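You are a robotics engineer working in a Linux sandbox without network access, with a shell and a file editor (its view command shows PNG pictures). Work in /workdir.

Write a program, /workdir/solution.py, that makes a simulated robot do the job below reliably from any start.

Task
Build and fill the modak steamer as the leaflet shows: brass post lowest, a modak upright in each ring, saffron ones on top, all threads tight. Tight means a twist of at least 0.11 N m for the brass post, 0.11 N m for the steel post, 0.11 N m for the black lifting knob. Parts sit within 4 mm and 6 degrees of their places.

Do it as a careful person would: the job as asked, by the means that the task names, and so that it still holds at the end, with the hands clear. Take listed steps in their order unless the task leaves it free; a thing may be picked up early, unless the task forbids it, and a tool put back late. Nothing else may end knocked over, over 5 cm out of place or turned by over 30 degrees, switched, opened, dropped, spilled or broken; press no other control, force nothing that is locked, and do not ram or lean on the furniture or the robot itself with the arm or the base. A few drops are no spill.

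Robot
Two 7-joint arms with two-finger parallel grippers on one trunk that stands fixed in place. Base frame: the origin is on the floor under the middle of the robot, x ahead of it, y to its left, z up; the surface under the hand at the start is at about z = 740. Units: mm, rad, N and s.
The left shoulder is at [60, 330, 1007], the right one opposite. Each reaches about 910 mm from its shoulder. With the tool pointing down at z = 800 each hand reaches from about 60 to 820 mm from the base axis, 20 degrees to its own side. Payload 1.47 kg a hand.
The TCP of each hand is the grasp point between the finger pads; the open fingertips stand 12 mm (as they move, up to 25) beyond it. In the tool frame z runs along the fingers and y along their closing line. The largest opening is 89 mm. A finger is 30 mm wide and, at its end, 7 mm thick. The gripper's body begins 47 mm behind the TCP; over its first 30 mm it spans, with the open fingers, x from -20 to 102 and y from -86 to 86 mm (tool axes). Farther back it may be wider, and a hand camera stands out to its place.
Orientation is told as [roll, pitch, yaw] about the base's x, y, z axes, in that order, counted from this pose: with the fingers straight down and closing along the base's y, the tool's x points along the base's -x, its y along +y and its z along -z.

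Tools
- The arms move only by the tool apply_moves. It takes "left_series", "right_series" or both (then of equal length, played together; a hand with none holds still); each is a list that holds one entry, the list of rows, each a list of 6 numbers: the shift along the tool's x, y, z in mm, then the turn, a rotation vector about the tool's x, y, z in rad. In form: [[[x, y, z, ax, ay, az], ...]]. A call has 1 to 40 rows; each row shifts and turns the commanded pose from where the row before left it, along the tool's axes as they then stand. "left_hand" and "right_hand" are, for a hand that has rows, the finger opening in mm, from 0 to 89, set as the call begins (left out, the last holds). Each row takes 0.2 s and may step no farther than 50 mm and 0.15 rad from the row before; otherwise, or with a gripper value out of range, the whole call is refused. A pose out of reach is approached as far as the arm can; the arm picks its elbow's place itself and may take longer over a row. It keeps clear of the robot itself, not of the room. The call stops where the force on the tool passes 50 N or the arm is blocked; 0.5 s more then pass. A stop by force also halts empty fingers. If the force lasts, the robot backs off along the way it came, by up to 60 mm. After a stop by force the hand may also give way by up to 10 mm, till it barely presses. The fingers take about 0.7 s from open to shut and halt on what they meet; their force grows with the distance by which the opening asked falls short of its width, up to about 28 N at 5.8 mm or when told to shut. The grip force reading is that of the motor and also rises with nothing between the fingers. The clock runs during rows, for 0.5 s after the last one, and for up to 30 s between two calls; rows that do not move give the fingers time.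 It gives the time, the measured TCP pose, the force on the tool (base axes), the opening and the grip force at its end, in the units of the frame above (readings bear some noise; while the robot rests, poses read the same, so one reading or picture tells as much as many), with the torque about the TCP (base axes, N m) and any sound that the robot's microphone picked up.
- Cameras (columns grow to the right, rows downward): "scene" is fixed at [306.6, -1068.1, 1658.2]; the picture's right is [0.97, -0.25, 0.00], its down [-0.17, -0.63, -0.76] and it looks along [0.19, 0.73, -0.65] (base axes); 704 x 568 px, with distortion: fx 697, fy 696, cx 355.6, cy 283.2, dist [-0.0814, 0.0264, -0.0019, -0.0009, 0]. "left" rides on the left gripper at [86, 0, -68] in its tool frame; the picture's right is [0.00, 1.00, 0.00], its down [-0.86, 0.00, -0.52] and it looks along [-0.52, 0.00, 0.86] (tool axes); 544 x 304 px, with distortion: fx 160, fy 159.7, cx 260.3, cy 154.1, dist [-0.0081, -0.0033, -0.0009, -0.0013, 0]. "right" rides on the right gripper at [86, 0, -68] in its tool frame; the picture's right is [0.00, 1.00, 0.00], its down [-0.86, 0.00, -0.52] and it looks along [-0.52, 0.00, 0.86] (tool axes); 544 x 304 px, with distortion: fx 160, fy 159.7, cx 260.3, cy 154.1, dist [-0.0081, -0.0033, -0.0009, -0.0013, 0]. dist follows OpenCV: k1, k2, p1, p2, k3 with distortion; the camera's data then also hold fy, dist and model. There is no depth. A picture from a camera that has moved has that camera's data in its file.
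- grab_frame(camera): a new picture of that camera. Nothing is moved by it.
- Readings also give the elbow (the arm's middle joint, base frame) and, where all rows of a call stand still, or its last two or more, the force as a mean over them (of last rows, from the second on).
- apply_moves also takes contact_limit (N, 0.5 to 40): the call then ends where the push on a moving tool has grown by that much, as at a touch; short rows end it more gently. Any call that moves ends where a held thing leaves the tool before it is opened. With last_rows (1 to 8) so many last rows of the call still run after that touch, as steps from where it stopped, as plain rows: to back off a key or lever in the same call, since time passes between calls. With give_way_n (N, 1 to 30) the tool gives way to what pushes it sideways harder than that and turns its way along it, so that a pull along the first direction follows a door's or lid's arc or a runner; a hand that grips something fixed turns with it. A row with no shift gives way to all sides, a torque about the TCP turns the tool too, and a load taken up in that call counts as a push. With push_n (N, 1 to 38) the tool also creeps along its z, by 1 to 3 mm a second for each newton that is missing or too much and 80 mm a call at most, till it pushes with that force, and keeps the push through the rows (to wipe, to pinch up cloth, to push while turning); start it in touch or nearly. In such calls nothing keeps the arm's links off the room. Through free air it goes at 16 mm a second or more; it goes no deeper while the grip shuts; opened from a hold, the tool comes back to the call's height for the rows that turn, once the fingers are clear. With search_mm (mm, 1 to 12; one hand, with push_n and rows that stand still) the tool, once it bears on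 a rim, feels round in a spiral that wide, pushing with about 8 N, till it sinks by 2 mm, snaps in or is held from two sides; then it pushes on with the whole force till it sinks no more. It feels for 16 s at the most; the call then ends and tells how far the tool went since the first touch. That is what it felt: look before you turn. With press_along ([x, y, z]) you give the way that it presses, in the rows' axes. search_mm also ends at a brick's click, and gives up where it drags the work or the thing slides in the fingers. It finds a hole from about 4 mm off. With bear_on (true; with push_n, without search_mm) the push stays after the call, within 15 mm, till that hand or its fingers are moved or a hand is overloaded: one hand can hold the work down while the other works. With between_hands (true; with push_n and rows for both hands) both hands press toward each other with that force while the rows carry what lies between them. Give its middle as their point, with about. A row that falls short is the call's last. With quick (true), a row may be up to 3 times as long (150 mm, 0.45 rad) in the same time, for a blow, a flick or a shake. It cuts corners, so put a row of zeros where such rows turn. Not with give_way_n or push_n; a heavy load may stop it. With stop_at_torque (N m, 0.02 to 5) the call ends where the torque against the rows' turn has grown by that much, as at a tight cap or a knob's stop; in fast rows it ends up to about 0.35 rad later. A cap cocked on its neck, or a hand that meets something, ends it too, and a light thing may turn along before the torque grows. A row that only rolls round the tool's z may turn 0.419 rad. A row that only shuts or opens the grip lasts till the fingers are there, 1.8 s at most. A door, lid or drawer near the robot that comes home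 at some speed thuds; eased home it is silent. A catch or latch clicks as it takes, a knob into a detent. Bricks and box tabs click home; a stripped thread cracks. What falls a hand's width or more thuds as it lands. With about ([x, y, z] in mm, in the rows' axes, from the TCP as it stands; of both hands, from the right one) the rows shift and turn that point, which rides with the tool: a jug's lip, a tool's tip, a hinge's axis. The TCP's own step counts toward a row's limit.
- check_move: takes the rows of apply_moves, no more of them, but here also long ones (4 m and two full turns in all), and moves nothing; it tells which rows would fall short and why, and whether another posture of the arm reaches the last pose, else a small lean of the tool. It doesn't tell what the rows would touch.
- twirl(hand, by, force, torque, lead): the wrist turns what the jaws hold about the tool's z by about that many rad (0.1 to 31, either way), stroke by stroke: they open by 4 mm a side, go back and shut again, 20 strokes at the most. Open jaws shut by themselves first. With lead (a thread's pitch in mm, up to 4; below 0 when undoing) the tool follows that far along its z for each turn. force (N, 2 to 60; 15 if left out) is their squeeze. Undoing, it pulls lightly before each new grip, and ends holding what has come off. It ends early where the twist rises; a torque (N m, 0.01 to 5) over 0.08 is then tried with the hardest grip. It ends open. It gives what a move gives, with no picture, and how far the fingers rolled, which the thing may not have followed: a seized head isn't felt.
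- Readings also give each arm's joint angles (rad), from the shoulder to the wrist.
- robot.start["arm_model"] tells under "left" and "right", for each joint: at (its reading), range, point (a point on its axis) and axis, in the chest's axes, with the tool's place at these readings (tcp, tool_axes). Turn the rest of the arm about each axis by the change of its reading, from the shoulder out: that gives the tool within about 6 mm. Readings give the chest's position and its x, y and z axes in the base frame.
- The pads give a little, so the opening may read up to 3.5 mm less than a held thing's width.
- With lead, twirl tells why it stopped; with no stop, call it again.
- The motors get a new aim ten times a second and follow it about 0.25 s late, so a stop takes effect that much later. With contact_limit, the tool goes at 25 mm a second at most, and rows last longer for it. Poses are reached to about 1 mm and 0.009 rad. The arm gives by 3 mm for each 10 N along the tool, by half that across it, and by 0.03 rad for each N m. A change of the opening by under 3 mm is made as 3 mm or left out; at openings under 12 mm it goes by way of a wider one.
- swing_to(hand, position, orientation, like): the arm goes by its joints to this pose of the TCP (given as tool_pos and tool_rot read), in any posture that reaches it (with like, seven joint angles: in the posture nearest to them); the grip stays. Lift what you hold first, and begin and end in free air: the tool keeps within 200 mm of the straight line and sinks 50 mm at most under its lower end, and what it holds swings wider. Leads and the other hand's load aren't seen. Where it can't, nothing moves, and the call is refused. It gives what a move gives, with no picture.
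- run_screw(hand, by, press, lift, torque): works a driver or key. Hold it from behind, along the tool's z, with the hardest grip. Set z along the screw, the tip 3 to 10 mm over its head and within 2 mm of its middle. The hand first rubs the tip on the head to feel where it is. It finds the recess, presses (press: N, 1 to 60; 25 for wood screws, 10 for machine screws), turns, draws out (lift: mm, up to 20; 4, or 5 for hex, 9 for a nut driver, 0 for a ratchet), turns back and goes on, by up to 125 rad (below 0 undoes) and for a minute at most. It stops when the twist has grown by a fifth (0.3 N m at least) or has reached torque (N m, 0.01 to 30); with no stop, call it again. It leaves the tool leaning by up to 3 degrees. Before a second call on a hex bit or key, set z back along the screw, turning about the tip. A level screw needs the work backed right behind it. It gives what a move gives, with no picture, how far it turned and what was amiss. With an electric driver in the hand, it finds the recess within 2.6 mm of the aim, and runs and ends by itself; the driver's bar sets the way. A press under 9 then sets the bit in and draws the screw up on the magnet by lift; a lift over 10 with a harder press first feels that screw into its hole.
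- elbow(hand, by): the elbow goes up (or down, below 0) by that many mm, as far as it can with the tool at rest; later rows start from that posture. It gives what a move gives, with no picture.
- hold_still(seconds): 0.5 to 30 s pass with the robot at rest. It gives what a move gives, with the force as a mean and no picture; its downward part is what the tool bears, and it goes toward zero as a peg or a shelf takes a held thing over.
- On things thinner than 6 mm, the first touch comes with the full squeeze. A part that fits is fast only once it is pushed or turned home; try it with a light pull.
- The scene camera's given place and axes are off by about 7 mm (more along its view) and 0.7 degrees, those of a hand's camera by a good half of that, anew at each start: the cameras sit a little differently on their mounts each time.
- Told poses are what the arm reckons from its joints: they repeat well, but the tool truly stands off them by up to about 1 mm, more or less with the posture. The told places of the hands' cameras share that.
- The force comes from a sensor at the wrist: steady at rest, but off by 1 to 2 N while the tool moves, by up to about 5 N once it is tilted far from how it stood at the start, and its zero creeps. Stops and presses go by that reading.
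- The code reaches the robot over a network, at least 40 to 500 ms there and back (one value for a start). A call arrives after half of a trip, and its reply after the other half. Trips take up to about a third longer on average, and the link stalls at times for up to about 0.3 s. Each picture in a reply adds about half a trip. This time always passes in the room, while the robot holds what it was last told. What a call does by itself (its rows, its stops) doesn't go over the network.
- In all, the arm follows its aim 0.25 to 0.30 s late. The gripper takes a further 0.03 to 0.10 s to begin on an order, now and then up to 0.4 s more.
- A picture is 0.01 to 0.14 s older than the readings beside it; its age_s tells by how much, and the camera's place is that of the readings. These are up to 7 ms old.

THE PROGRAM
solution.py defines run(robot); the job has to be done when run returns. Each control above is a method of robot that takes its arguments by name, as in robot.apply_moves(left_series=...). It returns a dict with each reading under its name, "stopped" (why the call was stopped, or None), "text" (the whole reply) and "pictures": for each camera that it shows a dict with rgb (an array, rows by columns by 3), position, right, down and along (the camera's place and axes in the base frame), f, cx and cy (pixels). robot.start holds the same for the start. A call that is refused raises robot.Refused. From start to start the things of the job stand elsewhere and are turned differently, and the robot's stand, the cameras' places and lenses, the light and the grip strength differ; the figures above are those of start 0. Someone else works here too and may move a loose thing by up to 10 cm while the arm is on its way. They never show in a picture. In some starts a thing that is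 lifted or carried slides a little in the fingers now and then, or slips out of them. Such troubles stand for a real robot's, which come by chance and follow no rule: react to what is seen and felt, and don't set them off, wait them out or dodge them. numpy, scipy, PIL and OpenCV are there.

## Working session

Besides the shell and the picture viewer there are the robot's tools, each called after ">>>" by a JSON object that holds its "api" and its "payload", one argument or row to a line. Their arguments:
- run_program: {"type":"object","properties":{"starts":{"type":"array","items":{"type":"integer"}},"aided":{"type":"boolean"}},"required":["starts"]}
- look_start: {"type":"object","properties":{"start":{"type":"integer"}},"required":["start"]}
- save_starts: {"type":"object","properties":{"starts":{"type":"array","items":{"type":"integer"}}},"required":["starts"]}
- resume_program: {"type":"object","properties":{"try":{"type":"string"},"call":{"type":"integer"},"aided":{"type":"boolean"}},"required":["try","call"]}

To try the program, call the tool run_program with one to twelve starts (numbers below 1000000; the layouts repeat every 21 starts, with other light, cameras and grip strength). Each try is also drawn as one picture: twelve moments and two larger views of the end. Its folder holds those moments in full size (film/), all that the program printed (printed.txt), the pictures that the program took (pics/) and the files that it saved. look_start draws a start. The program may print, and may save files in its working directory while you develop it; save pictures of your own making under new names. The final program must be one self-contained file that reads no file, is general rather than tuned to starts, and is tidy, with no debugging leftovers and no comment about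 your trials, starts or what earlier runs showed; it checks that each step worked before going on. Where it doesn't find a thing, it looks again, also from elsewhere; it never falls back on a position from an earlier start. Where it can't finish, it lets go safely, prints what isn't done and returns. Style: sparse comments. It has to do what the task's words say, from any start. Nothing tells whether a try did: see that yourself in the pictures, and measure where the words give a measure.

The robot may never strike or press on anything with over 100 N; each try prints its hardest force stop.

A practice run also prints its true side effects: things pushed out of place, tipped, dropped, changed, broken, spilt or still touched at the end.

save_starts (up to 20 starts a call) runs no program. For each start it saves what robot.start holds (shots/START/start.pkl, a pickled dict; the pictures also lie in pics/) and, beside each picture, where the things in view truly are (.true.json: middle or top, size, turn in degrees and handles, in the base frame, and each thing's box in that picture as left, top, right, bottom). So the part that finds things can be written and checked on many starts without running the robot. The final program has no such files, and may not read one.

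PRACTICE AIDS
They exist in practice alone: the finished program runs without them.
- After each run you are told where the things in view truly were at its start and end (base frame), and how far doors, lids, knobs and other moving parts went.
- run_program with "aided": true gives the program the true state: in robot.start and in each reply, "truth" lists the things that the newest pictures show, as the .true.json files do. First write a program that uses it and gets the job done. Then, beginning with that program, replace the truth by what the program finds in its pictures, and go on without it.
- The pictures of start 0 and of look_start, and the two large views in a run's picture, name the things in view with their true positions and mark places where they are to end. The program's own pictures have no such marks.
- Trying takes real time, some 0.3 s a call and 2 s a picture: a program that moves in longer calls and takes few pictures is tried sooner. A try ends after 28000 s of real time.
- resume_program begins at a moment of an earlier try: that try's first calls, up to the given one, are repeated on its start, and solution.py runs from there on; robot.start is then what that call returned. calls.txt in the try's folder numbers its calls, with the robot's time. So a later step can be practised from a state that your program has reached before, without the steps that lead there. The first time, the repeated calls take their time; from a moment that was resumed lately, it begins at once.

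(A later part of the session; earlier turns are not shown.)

```bash
cd /workdir && ls && wc -l src/*.py && cat build.sh && cat src/a_geometry.py src/b_vision.py
```

```text
__pycache__
build.sh
dev
pics
runs
shots
solution.py
src
src_024
src_027
start0
tmp
  105 src/a_geometry.py
  114 src/b_vision.py
  307 src/b_world.py
   95 src/b_xholds.py
  315 src/c_arm.py
  290 src/d_scene.py
   77 src/d_screw.py
  390 src/e_job.py
 1693 total
#!/bin/bash
cd /workdir && cat src/*.py "$@" > solution.py && python3 -m py_compile solution.py
"""Builds and fills the modak steamer. Lengths are in mm, headings and tilts in degrees."""
import itertools
import math
from contextlib import suppress
from dataclasses import dataclass, replace
from functools import cache, cached_property, partial

import cv2
import numpy as np
from scipy import ndimage
from scipy.optimize import least_squares, minimize
from scipy.spatial.transform import Rotation

TABLE = 740.0
UP = np.array([0.0, 0.0, 1.0])
DOWN = np.diag([-1.0, 1.0, -1.0])
CAMERA = np.array([86.0, 0.0, -68.0])


class Trouble(Exception):
    """A step did not work out."""


class Stuck(Trouble):
    """A step did not work out, and trying again would not help."""


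# ---------------------------------------------------------------- geometry

def unit(v):
    return np.asarray(v, float) / np.linalg.norm(v)


def toward(degrees):
    return np.array([math.cos(math.radians(degrees)), math.sin(math.radians(degrees)), 0.0])


def heading_of(v):
    return math.degrees(math.atan2(v[1], v[0]))


def wrapped(degrees, period=360.0):
    return (degrees + period / 2) % period - period / 2


def apart(a, b):
    return math.hypot(a[0] - b[0], a[1] - b[1])


def at_height(p, z):
    return np.array([p[0], p[1], z], float)


def turn(vector):
    return cv2.Rodrigues(np.asarray(vector, float))[0]


def turn_vector(R):
    return cv2.Rodrigues(np.ascontiguousarray(R))[0].ravel()


def about(axis, degrees):
    return turn(np.asarray(axis, float) * math.radians(degrees))


def attitude(yaw, pitch=0.0, roll=0.0):
    """Tool axes; the camera is on the side opposite to yaw, and pitch swings the fingers to that side."""
    return about(UP, yaw) @ about([0, 1, 0], pitch) @ about([1, 0, 0], roll) @ DOWN


def pose(p, R=np.eye(3)):
    T = np.eye(4)
    T[:3, :3], T[:3, 3] = R, p
    return T


def shifted(T, by):
    return pose(T[:3, 3] + by, T[:3, :3])


def placed(T, points):
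    return np.asarray(points, float) @ T[:3, :3].T + T[:3, 3]


def swung(T, pivot, R):
    """A pose turned about a point."""
    return pose(pivot + R @ (T[:3, 3] - pivot), R @ T[:3, :3])


def spins(T, step=10):
    return [T @ pose([0, 0, 0], about(UP, a)) for a in range(0, 360, step)]


def between(A, B, step=40.0, winding=0):
    """Poses from A to B: the tool's z swings the short way while the tool spins about it."""
    normal = np.cross(A[:3, 2], B[:3, 2])
    size = np.linalg.norm(normal)
    swing = normal / max(size, 1e-9) * math.atan2(size, A[:3, 2] @ B[:3, 2])
    rest = (turn(swing) @ A[:3, :3]).T @ B[:3, :3]
    spin = math.atan2(rest[1, 0], rest[0, 0]) + 2 * math.pi * winding
    shift = B[:3, 3] - A[:3, 3]
    n = max(1, math.ceil(max(np.linalg.norm(shift) / step, (np.linalg.norm(swing) + abs(spin)) / 0.145)))
    return [pose(A[:3, 3] + f * shift, turn(f * swing) @ A[:3, :3] @ turn(f * spin * UP))
            for f in np.arange(1, n + 1) / n]


# ---------------------------------------------------------------- pictures

class Picture:
    """A hand camera's picture; its geometry follows the arm's latest estimate of the camera's mount."""

    def __init__(self, data, arm):
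        self.rgb, self.arm, self.tool, self.load = data["rgb"], arm, arm.tool, arm.load
        self.opening = float(arm.read("grip_width"))
        self.told = pose(data["position"], np.array([data["right"], data["down"], data["along"]]).T)
        self.focus, self.centre = np.array([data["f"], data["fy"]]), np.array([data["cx"], data["cy"]])
        self.dist = np.array(data["dist"], float)

    @property
    def frame(self):
        return self.told @ self.arm.mount

    def project(self, points, frame=None):
        frame = self.frame if frame is None else frame
        q = (np.asarray(points, float) - frame[:3, 3]) @ frame[:3, :3]
        x, y = (q[..., i] / np.maximum(q[..., 2], 0.3 * np.linalg.norm(q, axis=-1)) for i in (0, 1))
        k1, k2, p1, p2, k3 = self.dist
        r2 = x * x + y * y
        s = 1 + r2 * (k1 + r2 * (k2 + r2 * k3))
        return np.stack([x * s + 2 * p1 * x * y + p2 * (r2 + 2 * x * x),
                         y * s + 2 * p2 * x * y + p1 * (r2 + 2 * y * y)], -1) * self.focus + self.centre

    def on_plane(self, pixels, plane):
        """Where the pixels' rays meet the xy plane of a pose, in that pose's axes."""
        flat = cv2.undistortPoints(((pixels - self.centre) / self.focus).reshape(-1, 1, 2), np.eye(3), self.dist)
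        frame = np.linalg.inv(plane) @ self.frame
        rays = np.c_[flat.reshape(-1, 2), np.ones(len(flat))] @ frame[:3, :3].T
        return (frame[:3, 3] - rays * frame[2, 3] / rays[:, 2:])[:, :2]

    def sample(self, image, points):
        return cv2.remap(image, self.project(points).astype(np.float32), None, cv2.INTER_LINEAR)

    def outline(self, parts, grow=0):
        mask = np.zeros(self.rgb.shape[:2], np.uint8)
        for points in parts:
            cv2.fillConvexPoly(mask, cv2.convexHull(np.rint(self.project(points)).astype(np.int32)), 1)
        return cv2.dilate(mask, np.ones((2 * grow + 1, 2 * grow + 1))) > 0

    @cached_property
    def unblocked(self):
        """The pixels that the gripper and its load leave free."""
        fingers = finger_points(self.opening)
        parts = [fingers[side * fingers[:, 1] > 0] for side in (-1, 1)] + ([] if self.load is None else [self.load])
        mask = self.outline([placed(self.tool, points) for points in parts], 10)
        mask[245:] = True
        return ~mask

    @cached_property
    def grey(self):
        return np.log(self.rgb.astype(np.float32).mean(axis=2) + 10)

    @cached_property
    def cover(self):
        """From 0 on the green-blue table, even in shadow or glare, to 1 on anything else."""
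        r, g, b = cv2.split(cv2.GaussianBlur(self.rgb.astype(np.float32), (0, 0), 0.6))
        tint = (0.75 * g + 0.25 * b - r) / (g + r + 12)
        usual = np.median(tint[tint > 0.1]) if (tint > 0.1).any() else 0.2
        local = cv2.morphologyEx(cv2.GaussianBlur(tint, (0, 0), 2), cv2.MORPH_CLOSE, np.ones((45, 45)))
        local = np.clip(cv2.GaussianBlur(local, (0, 0), 5), 0.45 * usual, usual)
        black = (0.27 - g / np.median(g[tint >= min(usual, tint.max())])) / 0.12
        return np.clip(np.maximum((0.75 - tint / local) / 0.6, black), 0, 1).astype(np.float32)


CELL = 2.0
GRID = np.stack(np.meshgrid(np.arange(150, 1150, CELL), np.arange(-850, 950, CELL), indexing="ij"), -1)


def cell_of(points):
    return np.clip(np.rint((np.asarray(points)[..., :2] - GRID[0, 0]) / CELL), 0,
                   np.array(GRID.shape[:2]) - 1).astype(int)


def disc(radius):
    size = 2 * round(radius / CELL) + 1
    return cv2.getStructuringElement(cv2.MORPH_ELLIPSE, (size, size))


class Chart:
    """The table from above, each place taken from the picture that sees it most steeply."""

    def __init__(self, pictures, hidden=()):
        points = np.dstack([GRID, np.full(GRID.shape[:2], TABLE + 12)])
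        slope = np.full(GRID.shape[:2], 1.0)
        layers = np.zeros((*GRID.shape[:2], 4), np.float32)
        for picture in pictures:
            eye = picture.frame[:3, 3]
            reach = eye[2] - TABLE - 12
            (i0, j0), (i1, j1) = cell_of(eye - reach), cell_of(eye + reach)
            part = np.s_[i0:i1 + 1, j0:j1 + 1]
            free = (picture.unblocked & ~picture.outline(hidden, 3)).astype(np.float32)
            steep = np.linalg.norm(GRID[part] - eye[:2], axis=2) / reach
            better = (picture.sample(free, points[part]) > 0.99) & (steep < slope[part])
            slope[part][better] = steep[better]
            layers[part][better] = picture.sample(np.dstack([picture.rgb, picture.cover]), points[part])[better]
        self.seen, self.rgb, self.cover = slope < 1.0, layers[..., :3], layers[..., 3]


class Ground:
    """Heights over the table, widened by 2, 5, 10 and 50 mm."""

    def __init__(self, heights):
        self.heights = heights
        self.maps = {by: cv2.dilate(heights, disc(by)) for by in (2, 5, 10)}
        self.maps[50] = cv2.dilate(self.maps[10], np.ones((33, 33)))

    def above(self, points, widened):
        i, j = cell_of(points).T
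        return (points[:, 2] - self.maps[widened][i, j]).min() - TABLE
```

```bash
cd /workdir && cat src/b_world.py src/b_xholds.py
```

```text
# ---------------------------------------------------------------- parts

# Each solid is a list of convex pieces, each a list of (radius, height) turned about the z axis.
POST = [[(11, 0), (11, 60)], [(2.5, 60), (2.5, 72)]]
KNOB = [[(11, 0), (11, 15)], [(9, 15), (9, 43)], [(9, 43), (15, 48), (15, 63), (11, 67)]]
MODAK = [[(15.5, 0), (18, 5), (18.8, 12), (17.2, 19), (13, 26), (6.5, 34)], [(6.5, 34), (2.5, 41), (2.3, 43)]]
PLATE = [[(76, 0), (78, 15)]]
BASE = [[(80, 0), (83, 24)], [(15, 0), (15, 32)], [(2.5, 32), (2.5, 46)]]
SOLIDS = {"brass post": POST, "steel post": POST, "knob": KNOB, "white modak": MODAK, "saffron modak": MODAK,
          "plate": PLATE, "base": BASE}
STOCK = {"white modak": 8, "saffron modak": 4, "brass post": 1, "steel post": 1, "knob": 1}
RODS = ("brass post", "steel post", "knob")
FLOOR = 1.6
BOSS = TABLE + 32
STOREY = 60 + FLOOR
RINGS = np.array([50 * toward(a) for a in range(0, 360, 90)])
HOLES = np.array([r * toward(a) for a in range(45, 360, 90) for r in (28, 42, 56, 68)]
                 + [ring + 11 * toward(a) for ring in RINGS for a in range(0, 360, 60)]) + FLOOR * UP


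def surface(solid, T, around=32):
    circle = np.array([toward(a) for a in np.arange(around) * 360 / around])
    return [placed(T, np.vstack([r * circle + z * UP for r, z in piece])) for piece in solid]


@dataclass(eq=False)
class Thing:
    """A loose thing; if it lies on its side, heading is where its top points, and prop how far an edge tilts it."""
    kind: str
    at: np.ndarray
    heading: float = 0.0
    lying: bool = False
    level: float = TABLE
    prop: float = 0.0

    @property
    def solid(self):
        return SOLIDS.get(self.kind, MODAK)

    @property
    def radius(self):
        return 38 if self.lying and self.kind in RODS else max(r for piece in self.solid for r, _ in piece) + 2

    @property
    def frame(self):
        """The pose of the middle of its foot, with z along its axis."""
        if not self.lying:
            return pose(at_height(self.at, self.level), about(UP, self.heading))
        lift = abs(self.prop) / 2
        rise, middle, height = ((0, 36, 11 + lift) if self.solid is POST else (5, 34, 14 + lift) if self.solid is KNOB
                                else (-31, 13, 19.5))
        R = about(UP, self.heading) @ about([0, 1, 0], 90 - rise - self.prop)
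        return pose(at_height(self.at, self.level + height) - middle * R[:, 2], R)

    @property
    def frames(self):
        """The poses in which it may be put down here."""
        return [self.frame] if self.lying else spins(self.frame, 30)

    @property
    def parts(self):
        return surface(self.solid, self.frame)


def hull_cells(points):
    return cv2.convexHull(cell_of(points)[:, ::-1].astype(np.int32).copy())


def raise_to(heights, points):
    patch = np.zeros(heights.shape, np.uint8)
    cv2.fillConvexPoly(patch, hull_cells(points), 1)
    np.maximum(heights, np.float32(points[:, 2].max() - TABLE), out=heights, where=patch > 0)


# ---------------------------------------------------------------- finding things

def things_in(chart):
    """The things that a chart shows whole, and the cells of all else that is not bare table."""
    gaps, _ = ndimage.label(chart.seen & (chart.cover < 0.5))
    sizes = np.bincount(gaps.ravel(), minlength=2)
    sizes[0] = 0
    bare = gaps == sizes.argmax()
    mask = ndimage.binary_opening(chart.seen & ~bare, np.ones((2, 2)))
    light = np.median(chart.rgb[bare], axis=0) if bare.any() else np.ones(3)
    red, blue = chart.rgb[..., 0], chart.rgb[..., 2]
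    yellow, black = red - blue > 0.35 * (red + blue) + 4, chart.rgb.max(axis=2) < 0.38 * light[1]
    depth = cv2.distanceTransform(mask.astype(np.uint8), cv2.DIST_L2, cv2.DIST_MASK_PRECISE) * CELL
    peaks = np.argwhere((depth > 17.2) & (depth == cv2.dilate(depth, disc(14))))
    things = []
    for i, j in sorted(peaks, key=lambda cell: -depth[tuple(cell)]):
        r = depth[i, j]
        if not mask[i, j] or 25 < r < 68 or r > 96:
            continue
        n = int(r / CELL) + 8
        part = np.s_[max(i - n, 0):i + n + 1, max(j - n, 0):j + n + 1]
        away = np.linalg.norm(GRID[part] - GRID[i, j], axis=2)
        inside, ring = away < r + 5, (away > r + 5) & (away < r + 10)
        if chart.seen[part][inside].mean() < (0.94 if r < 60 else 1) or mask[part][ring].mean() > 0.27:
            continue
        own = inside & mask[part]
        if r > 60:
            kind = "base" if math.sqrt(own.sum() / math.pi) * CELL > 80.3 else "plate"
        elif black[part][away < r - 3].mean() < 0.3:
            kind = "saffron modak" if yellow[part][own].mean() > 0.4 else "white modak"
        else:
            continue
        things.append(Thing(kind, GRID[part][own].mean(axis=0)))
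        mask[part][inside] = False
    blobs, _ = ndimage.label(mask, np.ones((3, 3)))
    border = cv2.dilate((~chart.seen).astype(np.uint8), np.ones((3, 3))) > 0
    for label, part in enumerate(ndimage.find_objects(blobs), 1):
        own = blobs[part] == label
        points, cut = GRID[part][own], border[part][own].sum() * CELL
        area = len(points) * CELL ** 2
        spread, axes = np.linalg.eigh(np.cov(points.T, bias=True))
        width, length = np.sqrt(12 * spread.clip(0))
        if area > 4000 or cut and not (cut < 32 and 54 < length < 80 and 16 < width < 32):
            continue
        mask[part][own] = False
        if area < 220 or depth[part][own].max() < 5:
            continue
        odd = area > 2600 or length > 95 or width < 15 or depth[part][own].max() < 7
        kind = ("other" if odd else "brass post" if yellow[part][own].mean() > 0.4
                else "knob" if black[part][own].sum() * CELL ** 2 > 260 else "steel post")
        things.append(Thing(kind, points.mean(axis=0), heading_of(axes[:, 1]), length > 45 and kind in RODS))
    return things, mask


def fit_outline(picture, thing, hidden):
    """The thing moved to where its outline agrees best with the picture, and the share that still disagrees."""
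    pixels = picture.project(np.vstack(thing.parts))
    low = np.clip(pixels.min(axis=0) - 14, 0, np.array(picture.rgb.shape[1::-1]) - 2).astype(int)
    high = np.clip(pixels.max(axis=0) + 14, low + 2, picture.rgb.shape[1::-1]).astype(int)
    box = np.s_[low[1]:high[1], low[0]:high[0]]
    cover, free = picture.cover[box], (picture.unblocked & ~picture.outline(hidden, 3))[box]

    def varied(x):
        return Thing(thing.kind, thing.at + 2 * x[:2], thing.heading + 4 * x[2:].sum(), thing.lying)

    def drawn(x):
        fine = np.zeros(4 * np.array(cover.shape), np.uint8)
        for points in varied(x).parts:
            corners = np.rint(16 * (4 * (picture.project(points) - low) + 1.5)).astype(np.int32)
            cv2.fillConvexPoly(fine, cv2.convexHull(corners), 255, shift=4)
        coarse = cv2.resize(fine, cover.shape[::-1], interpolation=cv2.INTER_AREA)
        return cv2.GaussianBlur(coarse.astype(np.float32) / 255, (0, 0), 0.8)

    x = np.zeros(3 if thing.lying else 2)
    for size in (1.0, 0.4):
        simplex = np.vstack([x, x + size * np.eye(len(x))])
        x = minimize(lambda x: ((drawn(x) - cover)[free] ** 2).sum(), x, method="Nelder-Mead",
                     options={"initial_simplex": simplex, "xatol": 0.02, "fatol": 0.05}).x
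    shape = drawn(x)
    near = free & (cv2.dilate(shape, np.ones((11, 11))) > 0.5)
    shown = shape[free].sum()
    return varied(x), ((shape - cover)[near] ** 2).sum() / shown if shown > 0.5 * shape.sum() else 1.0


def find_pleats(picture, foot, within):
    """How far an upright modak stands from the foot point, by its twelve pleats; None if it shows none."""
    heights, angles = np.linspace(16, 37, 12), np.arange(0, 360, 3)
    radii = np.interp(heights, (14, 21, 28, 36, 43), (18.8, 17.2, 13, 6.5, 2.5))
    circle = np.array([toward(a) for a in angles])
    skin = foot + radii[:, None, None] * circle + heights[:, None, None] * UP
    normals = circle - np.gradient(radii, heights)[:, None, None] * UP
    facing = normals @ unit(picture.frame[:3, 3] - foot - 25 * UP) / np.linalg.norm(normals, axis=2)
    weights, wave = np.clip(facing - 0.2, 0, 0.4), np.exp(12j * np.radians(angles))

    def smooth(values, size):
        return ndimage.uniform_filter1d(values, size, mode="wrap")

    def clarity(offset):
        seen = picture.sample(picture.grey, skin + [*offset, 0])
        ripple = seen - smooth(seen, 10)
        ripple /= np.sqrt(smooth(ripple ** 2, 10) + 0.02 ** 2)
        return np.abs(smooth((weights * ripple).sum(axis=0) * wave, 30)).sum() / weights.sum()

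    best = max(itertools.product(np.arange(-within, within + 1, 1.5), repeat=2), key=clarity)
    best = max((np.add(best, step) for step in itertools.product(np.arange(-1, 1.1, 0.25), repeat=2)), key=clarity)
    return best if clarity(best) > 0.3 else None


def unevenness(picture, modak):
    """How far the brightness departs from an even slope over what should be a lying modak's flat underside."""
    spots = np.array([r * toward(a) for a in range(0, 360, 15) for r in (3, 6, 9, 12, 14)])
    seen, basis = picture.sample(picture.grey, placed(modak.frame, spots)[None])[0], spots + UP
    return (seen - basis @ np.linalg.lstsq(basis, seen, rcond=None)[0]).std()


def find_stray(pictures, kind, plate, others):
    """The pose on a plate in which a thing's outline follows the edges in the pictures best, and how well it does."""
    middle, level = plate[:2, 3], plate[2, 3] + FLOOR
    places = np.stack(np.mgrid[-100:101, -100:101], -1) + middle
    points = np.dstack([places, np.full(places.shape[:2], level + 13)])
    taken = np.linalg.norm(places - middle, axis=2) > (82 if kind in RODS else 66)
    for part in others:
        centre = part.mean(axis=0)
        taken |= np.linalg.norm(places - centre[:2], axis=2) < max(apart(p, centre) for p in part) + 9

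    def slope(image):
        along_x, along_y = np.gradient(cv2.GaussianBlur(image, (0, 0), 1.0))
        return along_x + 1j * along_y

    def matched(image, pattern):
        return cv2.filter2D(image, -1, pattern, borderType=cv2.BORDER_CONSTANT)

    views = []
    for picture in pictures:
        free = picture.sample((picture.unblocked & ~picture.outline(others, 2)).astype(np.float32), points)
        edges, spots = slope(picture.sample(picture.grey, points)), dark_spots(picture)
        holes = np.zeros(picture.grey.shape, np.float32)
        for pixel in picture.project(placed(plate, HOLES)):
            if np.linalg.norm(spots - pixel, axis=1).min(initial=9) < 1.3:
                cv2.circle(holes, np.rint(pixel).astype(int).tolist(), 2, 1.0, -1)
        views.append((picture.frame[:3, 3], free * edges ** 2 / (np.abs(edges) ** 2 + 0.025 ** 2),
                      picture.sample(holes, points)))

    def best_near(guess, within):
        score = 0.0
        for eye, edges, holes in views:
            shape = np.zeros((111, 111), np.float32)
            for part in guess.parts:
                cast = (eye + (part - eye) * (level + 13 - eye[2]) / (part[:, 2:] - eye[2]))[:, :2] - guess.at + 55
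                cv2.fillConvexPoly(shape, cv2.convexHull(np.rint(16 * cast[:, ::-1]).astype(np.int32)), 1.0, shift=4)
            rim = slope(shape)
            rim = rim ** 2 / (np.abs(rim) + 1e-6) / np.abs(rim).sum()
            score += (matched(edges.real, rim.real) + matched(edges.imag, rim.imag)
                      - 12 * matched(holes, shape) / shape.sum()) / len(views)
        score[taken | (np.linalg.norm(places - guess.at, axis=2) > within)] = -1
        cell = np.unravel_index(score.argmax(), score.shape)
        return replace(guess, at=places[cell]), score[cell]

    poses = [(True, heading, prop) for heading in range(0, 360, 15) for prop in ((0, 16, -16) if kind in RODS else (0, 28))]
    guesses = [Thing(kind, middle + 50 * toward(a)[:2], heading, lying, level, prop)
               for a in range(0, 360, 90) for lying, heading, prop in poses + [(False, 0, 0)] * (kind not in RODS)]
    leads = sorted((best_near(guess, 60) for guess in guesses), key=lambda c: -c[1])[:6]
    return max((best_near(replace(lead, heading=lead.heading + more), 6) for lead, _ in leads for more in (-6, 0, 6)),
               key=lambda c: c[1])


def dark_spots(picture):
    grey = np.log(picture.rgb[..., 0].astype(np.float32) + 12)
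    dip = cv2.GaussianBlur(grey, (0, 0), 2.4) - cv2.GaussianBlur(grey, (0, 0), 1.0)
    soft = cv2.GaussianBlur(grey, (0, 0), 1.3)
    xx, yy, xy = (cv2.Sobel(soft, -1, *order) for order in ((2, 0), (0, 2), (1, 1)))
    hollow = (xx + yy) / 2 - np.hypot((xx - yy) / 2, xy)
    v, u = np.nonzero(((hollow == ndimage.maximum_filter(hollow, 5)) & (hollow > 0.035))[2:-2, 2:-2])
    u, v = u + 2, v + 2

    def peak(before, after):
        return np.clip((after - before) / np.maximum(2 * (2 * dip[v, u] - after - before), 1e-6), -1, 1)

    return np.c_[u + peak(dip[v, u - 1], dip[v, u + 1]), v + peak(dip[v - 1, u], dip[v + 1, u])]


def nudged(T, x):
    """A pose shifted by x[:3] and turned by x[3:] hundredths of a radian, in its own axes."""
    return T @ pose(x[:3], turn(np.asarray(x[3:6]) / 100))


def find_plate(picture, guesses, yaws, within, free=range(6)):
    """A plate's pose from its holes, near one of the guessed poses, with the holes that were matched and their pixels."""
    spots, best = dark_spots(picture), (0, None)
    if len(spots) < 8:
        return None
    bins = int(2 * within / 1.2) + 2
    for guess in guesses:
        flat = picture.on_plane(spots, shifted(guess, FLOOR * guess[:3, 2]))
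        flat = flat[np.linalg.norm(flat, axis=1) < 70 + within]
        for yaw in yaws:
            votes = (flat[:, None] - (HOLES @ about(UP, yaw).T)[:, :2]).reshape(-1, 2)
            i, j = ((votes[np.abs(votes).max(axis=1) < within] + within) / 1.2).astype(int).T
            tally = np.bincount(i * bins + j, minlength=bins * bins).reshape(bins, bins)
            tally = tally[1:, 1:] + tally[:-1, 1:] + tally[1:, :-1] + tally[:-1, :-1]
            if tally.max() > best[0]:
                offset = (np.array(np.unravel_index(tally.argmax(), tally.shape)) + 1) * 1.2 - within
                best = tally.max(), guess @ pose([*offset, 0], about(UP, yaw))
    T, axes = best[1], np.eye(6)[list(free)]
    for tolerance in (3.0, 2.0, 1.2, 1.0) if best[0] >= 7 else ():
        gaps = np.linalg.norm(picture.project(placed(T, HOLES))[:, None] - spots, axis=2)
        hit = gaps.min(axis=1) < tolerance
        if hit.sum() < 9:
            break
        holes, pixels = HOLES[hit], spots[gaps.argmin(axis=1)[hit]]
        T = nudged(T, least_squares(lambda x: (picture.project(placed(nudged(T, x @ axes), holes)) - pixels).ravel(),
                                    np.zeros(len(axes)), loss="soft_l1", f_scale=0.3).x @ axes)
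    else:
        return (T, holes, pixels) if best[0] >= 7 else None
    return None


def solve_mount(sightings, plate):
    """The camera's offset from its told place, from views of one level plate; also the mean miss in pixels."""
    def misses(x):
        T = nudged(plate, [x[6], x[7], x[8], 0, 0, x[9]])
        return np.concatenate([(picture.project(placed(T, holes), nudged(picture.told, x)) - pixels).ravel()
                               for picture, holes, pixels in sightings] + [x[:3] / 20, x[3:6] / 2, 6 * x[8:9]])

    fit = least_squares(misses, np.zeros(10), loss="soft_l1", f_scale=0.5)
    return nudged(np.eye(4), fit.x), np.abs(fit.fun).mean()


def still_there(picture, thing):
    """Whether something fills the thing's outline; a shiny rod mirrors the table in much of it."""
    inside = picture.outline(thing.parts) & picture.unblocked
    return inside.sum() < 80 or picture.cover[inside].mean() > (0.27 if thing.kind in RODS else 0.72)


# ---------------------------------------------------------------- ways to hold things

@dataclass(eq=False)
class Hold:
    """The tool's pose in a thing's frame, the thing's width there, and the room the fingers leave when open."""
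    thing: Thing
    grip: np.ndarray
    width: float
    room: float
    rough: bool = False

    @property
    def soft(self):
        return self.thing.solid is MODAK

    @property
    def opening(self):
        return min(89.0, self.width + self.room)

    @property
    def parting(self):
        return self.width + 7.5 if self.soft and not self.thing.lying else self.opening

    def release(self, F):
        """The pose in which to let the thing go so that it ends in the frame F: a fallen modak rights itself from a tilt."""
        if self.soft and self.thing.lying and F[2, 2] > 0.9:
            return swung(F, placed(F, [16.5, 0, 0]), about(F[:3, 1], 31))
        return F

    @property
    def load(self):
        """Points all through the thing, in the tool's axes."""
        pieces = surface(self.thing.solid, np.linalg.inv(self.grip))
        return np.vstack([f * p + (1 - f) * p.mean(axis=0) for p in pieces for f in np.linspace(0, 1, 6)])


def pinch(point, low, yaw, pitch, width):
    """The tool pose whose pads are centred on a point while their lowest corner is at the height low."""
    t, h, tip = math.radians(abs(pitch)), point[2] - low, fingertip(width)
    middle = (min(h / max(math.tan(t), 1e-6), 30 / math.cos(t) - h * math.tan(t)) - h * math.tan(t)) / 2
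    ahead = (15 * math.cos(t) - tip * math.sin(t) - middle) * np.sign(pitch)
    return pose(at_height(point, low + 15 * math.sin(t) + tip * math.cos(t)) - ahead * toward(yaw), attitude(yaw, pitch))


def holds(thing, most=50):
    """The ways to hold a thing with the tool tilted by no more than most, the best first."""
    F, heading, level = thing.frame, thing.heading, thing.level

    def hold(T, width, room, rough=False):
        return Hold(thing, np.linalg.inv(F) @ T, width, room, rough)

    if thing.solid is PLATE:
        for pitch, roll, spoke, side in sorted(
                itertools.product((0, 9, -9, 18, -18, 27), (0, 7, 14), (45, 30, 60), (90, -90)),
                key=lambda c: abs(c[0]) + 1.3 * c[1] + abs(c[2] - 45) / 3):
            rim = placed(F, 76.7 * toward(spoke) + 12 * UP)
            T = pinch(rim, level + 6, heading + spoke + side, pitch, 3)
            yield hold(swung(T, rim, about(toward(heading + spoke + 90), roll)), 3.2, 17)
        return
    pitches = [p for p in (0, 8, 15, -8, 22, -15, 29, -22, 36, -29, 42, -36, 48, -42) if abs(p) <= most]
    if thing.solid is MODAK:
        belly, cramped = placed(F, 12 * UP), level > TABLE
        asides = (0, 5, -5, 10, -10) if cramped else (0,)
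        sides = (0,) if not thing.lying else (0, 180, 20, 200, -20, 160) if cramped else (0, 180)
        for room, aside, pitch, side in itertools.product((15, 10)[:1 + cramped], asides, pitches[:4 if cramped else None], sides):
            R = attitude(heading + side, pitch)
            T = (pose(belly - (fingertip(38) - (4.5 if cramped else 8)) * R[:, 2], R) if thing.lying
                 else pinch(belly, level + 4.8, heading, pitch, 38))
            yield hold(shifted(T, aside * toward(heading + side)), 40 if thing.lying and cramped else 38, room,
                       rough=thing.lying and cramped)
        return
    width, length = (22, 72) if thing.solid is POST else (30, 67)
    if not thing.lying:
        z, low = (45, 28) if thing.solid is POST else (56, 40)
        for pitch in pitches:
            yield hold(pinch(F[:3, 3] + z * UP, level + low, heading, pitch, width), width, 15)
        return
    z = 37 if thing.solid is POST else 55
    for pitch, side in itertools.product(pitches, (0, 180)):
        yield hold(pinch(placed(F, z * UP), level + 2.5, heading + side, pitch, width), width, 17, level > TABLE)
    for pitch, side in itertools.product(pitches, (90, -90)):
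        yield hold(pinch(placed(F, length / 2 * UP), level + 2.5, heading + side, pitch, length), length, 22, level > TABLE)
    # Taken askew or near an end, a rod shifts as the fingers shut: good enough to lay it down somewhere better.
    spots = ((35, 22), (12, 22), (50, 22)) if thing.solid is POST else ((53, 30), (10, 22))
    for (z, width), skew, pitch, side in itertools.product(spots, (0, 15, -15, 30, -30), pitches, (0, 180)):
        T = pinch(placed(F, z * UP), level + 2.5, heading + side + skew, pitch, width)
        yield hold(T, width, 12 + 0.7 * abs(skew), rough=True)


def handy(thing):
    """The holds from which a thing can be put in its place, or stood up if it lies."""
    return [hold for hold in holds(thing, 50 if thing.lying else 16)
            if not hold.rough and (hold.release(np.eye(4)) @ hold.grip)[2, 2] < -0.65]
```

```bash
cd /workdir && cat src/c_arm.py src/d_screw.py
```

```text
# ---------------------------------------------------------------- arms

ALL_ROUND = range(-135, 136, 45)


def fingertip(opening):
    return float(np.interp(opening, [20, 40, 56, 72, 89], [25, 24, 22.5, 19.5, 12]))


def block(xs, ys, zs):
    return np.array(list(itertools.product(xs, ys, zs)), float)


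@cache
def finger_points(opening):
    tip, out = fingertip(opening), []
    for back, thick in ((0, 7.5), (6, 7.5), (12, 13), (20, 14), (28, 15), (36, 18), (44, 27), (54, 36), (64, 45)):
        ys = opening / 2 + np.array([0.5, thick / 2, thick])
        out.append(block(np.linspace(-15, 15, 6), np.r_[ys, -ys].clip(-86, 86), [tip - back]))
    return np.vstack(out)


PALM = block(np.linspace(-20, 20, 5), np.linspace(-50, 50, 11), [-47])
HOUSING = np.vstack([
    block([-12, 12], [-86, -70, 70, 86], [-55, -75]),
    block([-28, 0, 28], np.linspace(-52, 52, 7), [-75, -100]),
    block([-38, 0, 38], np.linspace(-45, 45, 7), [-125, -150]),
    block([-58, -45], [-16, 0, 16], [-85, -108, -130]),
    block([45, 60], [-13, 0, 13], [-95]),
    *(block([x], [-13, 0, 13], [z]) for x, z in ((75, -73), (84, -67), (93, -62), (103, -77), (112, -92)))])


def hand_clear(T, ground, opening, load=None, wide=False):
    """Whether the hand and its load are above everything; wide asks for room to spare."""
    near, gap = (10, 8) if wide else (2, 1)
    return (ground.above(placed(T, finger_points(opening)), near) > gap
            and ground.above(placed(T, PALM), near) > gap
            and ground.above(placed(T, HOUSING), 10) > gap + 3
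            and (load is None or ground.above(placed(T, load), near) > gap))


class Arm:
    def __init__(self, robot, side):
        self.robot, self.side, self.reading = robot, side, robot.start
        model, chest = robot.start["arm_model"][side], np.array(robot.start["chest position"])
        self.zero, self.limits = np.array(model["at"]), np.array(model["range"])
        self.points = np.array(model["point"]) + chest
        self.axes = np.array([unit(a) for a in model["axis"]])
        self.rest = pose(np.array(model["tcp"]) + chest, Rotation.from_matrix(np.array(model["tool_axes"]).T).as_matrix())
        self.crosses = np.array([np.cross(np.eye(3), a) for a in self.axes])
        self.shoulder = self.points[0]
        self.mount, self.calibrated, self.parked = np.eye(4), False, False
        self.aim, self.opening = self.tool, 89.0
        self.hold = self.load = None

    def read(self, name):
        return np.array(self.reading[f"{self.side}_{name}"], float)

    @property
    def tool(self):
        return pose(self.read("tool_pos"), Rotation.from_euler("xyz", self.read("tool_rot")).as_matrix() @ DOWN)

    @property
    def joints(self):
        return self.read("joint angles")

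    @property
    def holding(self):
        if self.hold is None:
            return False
        if self.hold.soft:
            return self.read("grasp_force") > 0.6
        return max(1.2, self.hold.width - 13) < self.read("grip_width") < self.hold.opening - 3

    def take(self, hold):
        self.hold, self.load = hold, hold and hold.load

    def outward(self, p):
        return heading_of(np.asarray(p)[:2] - self.shoulder[:2])

    def forward(self, q):
        d = (q - self.zero)[:, None, None]
        links = np.tile(np.eye(4), (7, 1, 1))
        links[:, :3, :3] += np.sin(d) * self.crosses + (1 - np.cos(d)) * self.crosses @ self.crosses
        links[:, :3, 3] = self.points - np.einsum("nij,nj->ni", links[:, :3, :3], self.points)
        for i in range(1, 7):
            links[i] = links[i - 1] @ links[i]
        points = np.einsum("nij,nj->ni", links[:, :3, :3], self.points) + links[:, :3, 3]
        return links[6] @ self.rest, points, np.einsum("nij,nj->ni", links[:, :3, :3], self.axes)

    def follow(self, q, T, rounds=12):
        """The joints and their places once the arm has followed to a near pose, or None if it cannot."""
        for _ in range(rounds):
            now, points, axes = self.forward(q)
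            error = np.r_[(T[:3, 3] - now[:3, 3]) / 300, turn_vector(T[:3, :3] @ now[:3, :3].T)]
            if np.abs(error).max() < 2e-3:
                return q, points
            J = np.vstack([np.cross(axes, now[:3, 3] - points).T / 300, axes.T])
            step = J.T @ np.linalg.solve(J @ J.T + 1e-3 * np.eye(6), error)
            q = q + step / max(1.0, np.abs(step).max() / 0.4)
        return None

    def comfortable(self, q, points, slack=0.0):
        stretch, edge = np.linalg.norm(points[5] - self.shoulder), 0.1 + 3 * slack
        bent_wrist = q[5] > 0.2 + 2 * slack and abs(q[4]) < 1.8 - 4 * slack
        straight_wrist = stretch > 570 + 400 * slack and q[5] > 2 * slack - 0.1 and abs(q[4]) < 0.9 - 4 * slack
        return ((bent_wrist or straight_wrist) and stretch < 646 - 30 * slack
                and np.all(q > self.limits[:, 0] + edge) and np.all(q < self.limits[:, 1] - edge))

    def posture(self, T):
        """The joints for a pose with the elbow up, or None."""
        if np.linalg.norm(T[:3, 3] - 247 * T[:3, 2] - self.shoulder) > 740:
            return None
        q = np.array([math.radians(self.outward(T[:3, 3] - 247 * T[:3, 2])) * self.axes[0, 2], 0.4, 0, 1.6, 0, 1.2, 0])
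        rest = self.forward(q)[0][:3, :3].T @ T[:3, :3]
        spin = math.atan2(rest[1, 0] - rest[0, 1], rest[0, 0] + rest[1, 1])
        q[6] = spin * np.sign(self.axes[6] @ self.rest[:3, 2])
        found = self.follow(q, T, 25)
        if found is None:
            return None
        found[0][6] = wrapped(found[0][6], 2 * math.pi)
        return found if self.comfortable(*found, slack=0.05) else None

    def arm_clear(self, points, ground):
        return ground.above(np.vstack([np.linspace(points[3], points[5], 6), points[6]]), 50) > 50

    def stance(self, T, ground, opening, load=None, wide=False):
        """The joints and their places at a pose that is in reach and clear of everything, or None."""
        state = hand_clear(T, ground, opening, load, wide) and self.posture(T)
        return state if state and self.arm_clear(state[1], ground) else None

    def approaches(self, hold, frames, ground, bare, loaded):
        """For a thing in any of these frames: the tool's pose and the one above it to come down from, the easiest first."""
        found, load, opening = [], hold.load, hold.parting if loaded else hold.opening
        for F in frames:
            T = hold.release(F) @ hold.grip
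            state = T[2, 2] < -0.64 and self.stance(T, bare, opening)
            if not state:
                continue
            fingers = placed(T, finger_points(opening))
            least = max(26.0, placed(T, load)[:, 2].max() - fingers[:, 2].min() + 11)
            raised = (shifted(T, (least + more) * UP) for more in (0, 12, 25, 45, 80, 130))
            hover = next((H for H in raised if hand_clear(H, ground, opening, load if loaded else None, True)), None)
            if hover is not None and self.stance(hover, ground, opening):
                cost = (abs(state[0][6]) / 2 + max(0.0, np.linalg.norm(state[1][5] - self.shoulder) - 590) / 12
                        + 4 * (bare.above(fingers, 5) < 1) + 1.5 * (bare.above(fingers, 10) < 1)
                        + (hover[2, 3] - T[2, 3]) / 60)
                found.append((cost, T, hover))
        return [c[1:] for c in sorted(found, key=lambda c: c[0])]

    def trace(self, q, path, ground=None):
        """The joints at the end of a path, or None if the arm cannot go it."""
        for T in path:
            state = self.follow(q, T)
            if state is None or not self.comfortable(*state) or np.abs(state[0] - q).max() > 0.45:
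                return None
            if ground and not (hand_clear(T, ground, self.opening, self.load, True) and self.arm_clear(state[1], ground)):
                return None
            q = state[0]
        return q

    def detours(self, goal):
        start = self.aim
        yield []
        pulls = (0, 0), (50, 0), (130, 0), (110, 65), (110, -65)
        for rise, (pull, aside), neutral in sorted(itertools.product(range(0, 330, 40), pulls, (0, 1)),
                                                   key=lambda c: c[0] + 1.5 * c[1][0] + abs(c[1][1]) + 120 * c[2]):
            z = max(start[2, 3], goal[2, 3]) + rise
            if z > 1130:
                continue
            a, b = (pose(at_height(T[:3, 3], z) - pull * toward(self.outward(T[:3, 3]) + aside)
                         * (apart(T[:3, 3], self.shoulder) > 500), T[:3, :3]) for T in (start, goal))
            if not neutral:
                yield [a, b]
                continue
            out = self.outward(a[:3, 3] + b[:3, 3] - self.shoulder)
            for spin in (180, 100, 260):
                yield [a, pose(at_height(self.shoulder + 520 * toward(out), z), attitude(out + spin)), b]

    def route(self, goal, ground, then=()):
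        """A clear path to the goal from which the poses in then can be reached, or None."""
        step = 45 if self.load is None else 30
        for stops in self.detours(goal):
            q, last, path = self.joints, self.aim, []
            for T in stops + [goal]:
                if np.allclose(T, last, atol=0.01):
                    continue
                for winding in (0, -1, 1):
                    leg = between(last, T, step, winding)
                    end = self.trace(q, leg, ground)
                    if end is not None:
                        break
                else:
                    break
                q, last, path = end, T, path + leg + [T]
            else:
                if self.trace(q, [T for a, b in zip([goal, *then], then) for T in between(a, b)]) is not None:
                    return path + [goal]
        return None

    def travel(self, goal, ground, then=()):
        path = self.route(goal, ground, then)
        stopped = self.play(path) if path else None
        if stopped:
            raise Trouble(stopped)
        return path is not None

    def rise(self, by):
        """Goes straight up, as far as the reach allows."""
        path = [shifted(self.aim, z * UP) for z in np.arange(10, by + 1, 10)]
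        while self.trace(self.joints, path) is None:
            path.pop()
        if path:
            self.play(path)

    def park(self, ground):
        out = math.copysign(38, self.shoulder[1])
        home = pose(at_height(self.shoulder + 400 * toward(out), 1070), attitude(out + 180))
        if not self.travel(home, ground):
            self.rise(1000 - self.tool[2, 3])
        like = self.posture(home)[0]
        if np.abs(self.joints - like).max() > 0.1:
            self.call(self.robot.swing_to, hand=self.side, position=home[:3, 3].tolist(), like=like.tolist(),
                      orientation=Rotation.from_matrix(home[:3, :3] @ DOWN.T).as_euler("xyz").tolist())
            self.aim = self.tool
        self.parked = True

    def viewpoints(self, target, distance, ground, turns, beside):
        """Tool poses that see the target, from straight above or beside that, where reach and room allow."""
        out, found = self.outward(target), []
        for lean, spin, aside in itertools.product(range(0, 45, 8), turns, {beside, -beside}):
            tip = about(toward(out + 90), -lean)
            R = tip @ attitude(out + 180 + spin, 12.5)
            eye = target + distance * tip @ UP + aside * R[:, 1]
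            T = pose(eye - R @ CAMERA, R)
            state = self.stance(T, ground, self.opening, self.load, wide=True)
            if state:
                hidden = ground.above(np.linspace(target + 85 * unit(eye - target), eye, 12), 10) < 0 and distance < 320
                cost = lean / 3 + abs(state[0][6] - self.joints[6]) + 6 * max(0, 0.55 - state[0][5]) + 20 * hidden
                found.append((cost + (apart(T[:3, 3], self.aim[:3, 3]) / 60 if beside else 0), T))
        return [T for _, T in sorted(found, key=lambda c: c[0])]

    def look(self, target, distances, ground, turns=ALL_ROUND, beside=0):
        if self.hold is None and self.opening < 89:
            self.grip(89)
        for distance in distances:
            for T in self.viewpoints(target, distance, ground, turns, beside)[:3]:
                if self.travel(T, ground):
                    return self.picture()
        return None

    def call(self, control, **arguments):
        self.parked = False
        try:
            self.reading = control(**arguments)
        except self.robot.Refused as refusal:
            self.aim = self.tool
            raise Trouble(str(refusal)) from refusal

    def play(self, path, opening=None, **options):
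        """Runs through the poses; gives why the arm stopped early, if it did."""
        rows = []
        for T in path:
            step = np.linalg.inv(self.aim) @ T
            rows.append([float(v) for v in np.r_[step[:3, 3], turn_vector(step[:3, :3])]])
            self.aim = T
        if opening is not None:
            options[f"{self.side}_hand"] = self.opening = float(opening)
        for i in range(0, len(rows), 40):
            self.call(self.robot.apply_moves, **{f"{self.side}_series": [rows[i:i + 40]]}, **options)
            if self.reading["stopped"]:
                self.aim = self.tool
                return self.reading["stopped"]
        # The commanded pose cannot be read, so its estimate is drawn toward the readings, which scatter round it.
        miss = np.linalg.inv(self.aim) @ self.tool
        share = 1.0 if np.linalg.norm(miss[:3, 3]) > 4 else 0.3 if np.abs(rows).sum() > 2 else 0.0
        self.aim = self.aim @ pose(share * miss[:3, 3], turn(share * turn_vector(miss[:3, :3])))
        return None

    def move(self, T, step=30.0):
        stopped = self.play(between(self.aim, T, step))
        if stopped:
            raise Trouble(stopped)

    def lower(self, T, limit, step):
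        """Goes down to a pose unless it touches something first; gives how far above the pose it ended."""
        self.play(between(self.aim, T, step), contact_limit=limit)
        if self.hold and not self.holding:
            raise Trouble(f"the {self.hold.thing.kind} slipped out")
        return self.tool[2, 3] - T[2, 3]

    def grip(self, opening):
        self.play([self.aim] * 4, opening)
        return float(self.read("grip_width"))

    def squeeze(self, hold):
        """Shuts on a thing, on a soft one with only about 4 N; tells whether the thing is there."""
        if not hold.soft:
            width = self.grip(0)
            return max(1.2, hold.width - 3.5) < width < hold.width + (hold.room - 6 if hold.rough else 4)
        asked = hold.width - 0.9
        for _ in range(6):
            self.grip(asked)
            self.play([self.aim] * 2)
            force = float(self.read("grasp_force"))
            if 2.3 < force < 6.5:
                return True
            self.grip(asked + 6)
            asked -= 0.9 if force < 0.5 else max((4 - force) / 4.8, -1.0)
        return False

    def picture(self):
        return Picture(self.robot.grab_frame(camera=self.side)["pictures"][self.side], self)



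# ---------------------------------------------------------------- threads

TIGHT = 0.11


class Screwing:
    """Turns a rod that sits on its stud down the thread, stroke by stroke, and then tight."""

    def __init__(self, arm, hold, T, ground):
        self.arm, self.hold, self.start = arm, hold, T
        self.foot = (T @ np.linalg.inv(hold.grip))[:3, 3]
        self.first, self.last = self.limit(1, ground), self.limit(-1, ground)
        self.zero = 0.0

    def spun(self, angle):
        return swung(self.start, self.foot, about(UP, angle))

    def limit(self, way, ground):
        q, angle = self.arm.joints, 0
        while abs(angle) < 104 and hand_clear(self.spun(angle + 8 * way), ground, self.hold.opening):
            q = self.arm.trace(q, [self.spun(angle + 8 * way)])
            if q is None:
                break
            angle += 8 * way
        return angle

    @property
    def angle(self):
        return math.degrees(turn_vector(self.arm.aim[:3, :3] @ self.start[:3, :3].T)[2])

    @property
    def twist(self):
        lever = (self.arm.tool[:3, 3] - self.foot) / 1000
        return self.arm.read("torque")[2] + np.cross(lever, self.arm.read("force"))[2] - self.zero

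    def turn_by(self, degrees, **options):
        """Turns clockwise while pressing down, which also keeps the base from turning along."""
        steps = np.linspace(0, degrees, math.ceil(degrees / 8) + 1)[1:]
        return self.arm.play([swung(self.arm.aim, self.foot, about(UP, -a)) for a in steps],
                             push_n=5, press_along=(-self.start[2, :3]).tolist(), **options)

    def go_to(self, angle):
        self.arm.grip(self.hold.width + 11)
        self.arm.aim = self.arm.tool
        self.arm.play([self.spun(a) for a in np.linspace(self.angle, angle, int(abs(angle - self.angle) / 8) + 2)])

    def new_grip(self):
        self.go_to(self.first)
        self.zero += self.twist
        if not self.arm.squeeze(self.hold):
            raise Stuck(f"the {self.hold.thing.kind} is not on its stud")

    def tighten(self):
        """Turns on in small steps; tells whether the twist comes up to well over what is asked."""
        twists = []
        while len(twists) < 12 and self.angle > self.last:
            self.turn_by(3)
            twists.append(self.twist)
            if len(twists) >= 3 and min(twists[-2:]) > 1.5 * TIGHT:
                return True
            if len(twists) >= 4 and max(twists[-3:]) < 0.6 * TIGHT:
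                return False
        return len(twists) >= 4 and np.mean(sorted(twists)[-4:]) > 1.15 * TIGHT

    def run(self):
        turned = 0.0
        while turned < 3600:
            before = self.angle
            stiff = before - self.last > 8 and self.turn_by(before - self.last, stop_at_torque=0.09)
            turned += max(before - self.angle, 40)
            self.new_grip()
            if stiff and self.tighten():
                self.go_to(0)
                return
        raise Stuck(f"the {self.hold.thing.kind} did not get tight")
```

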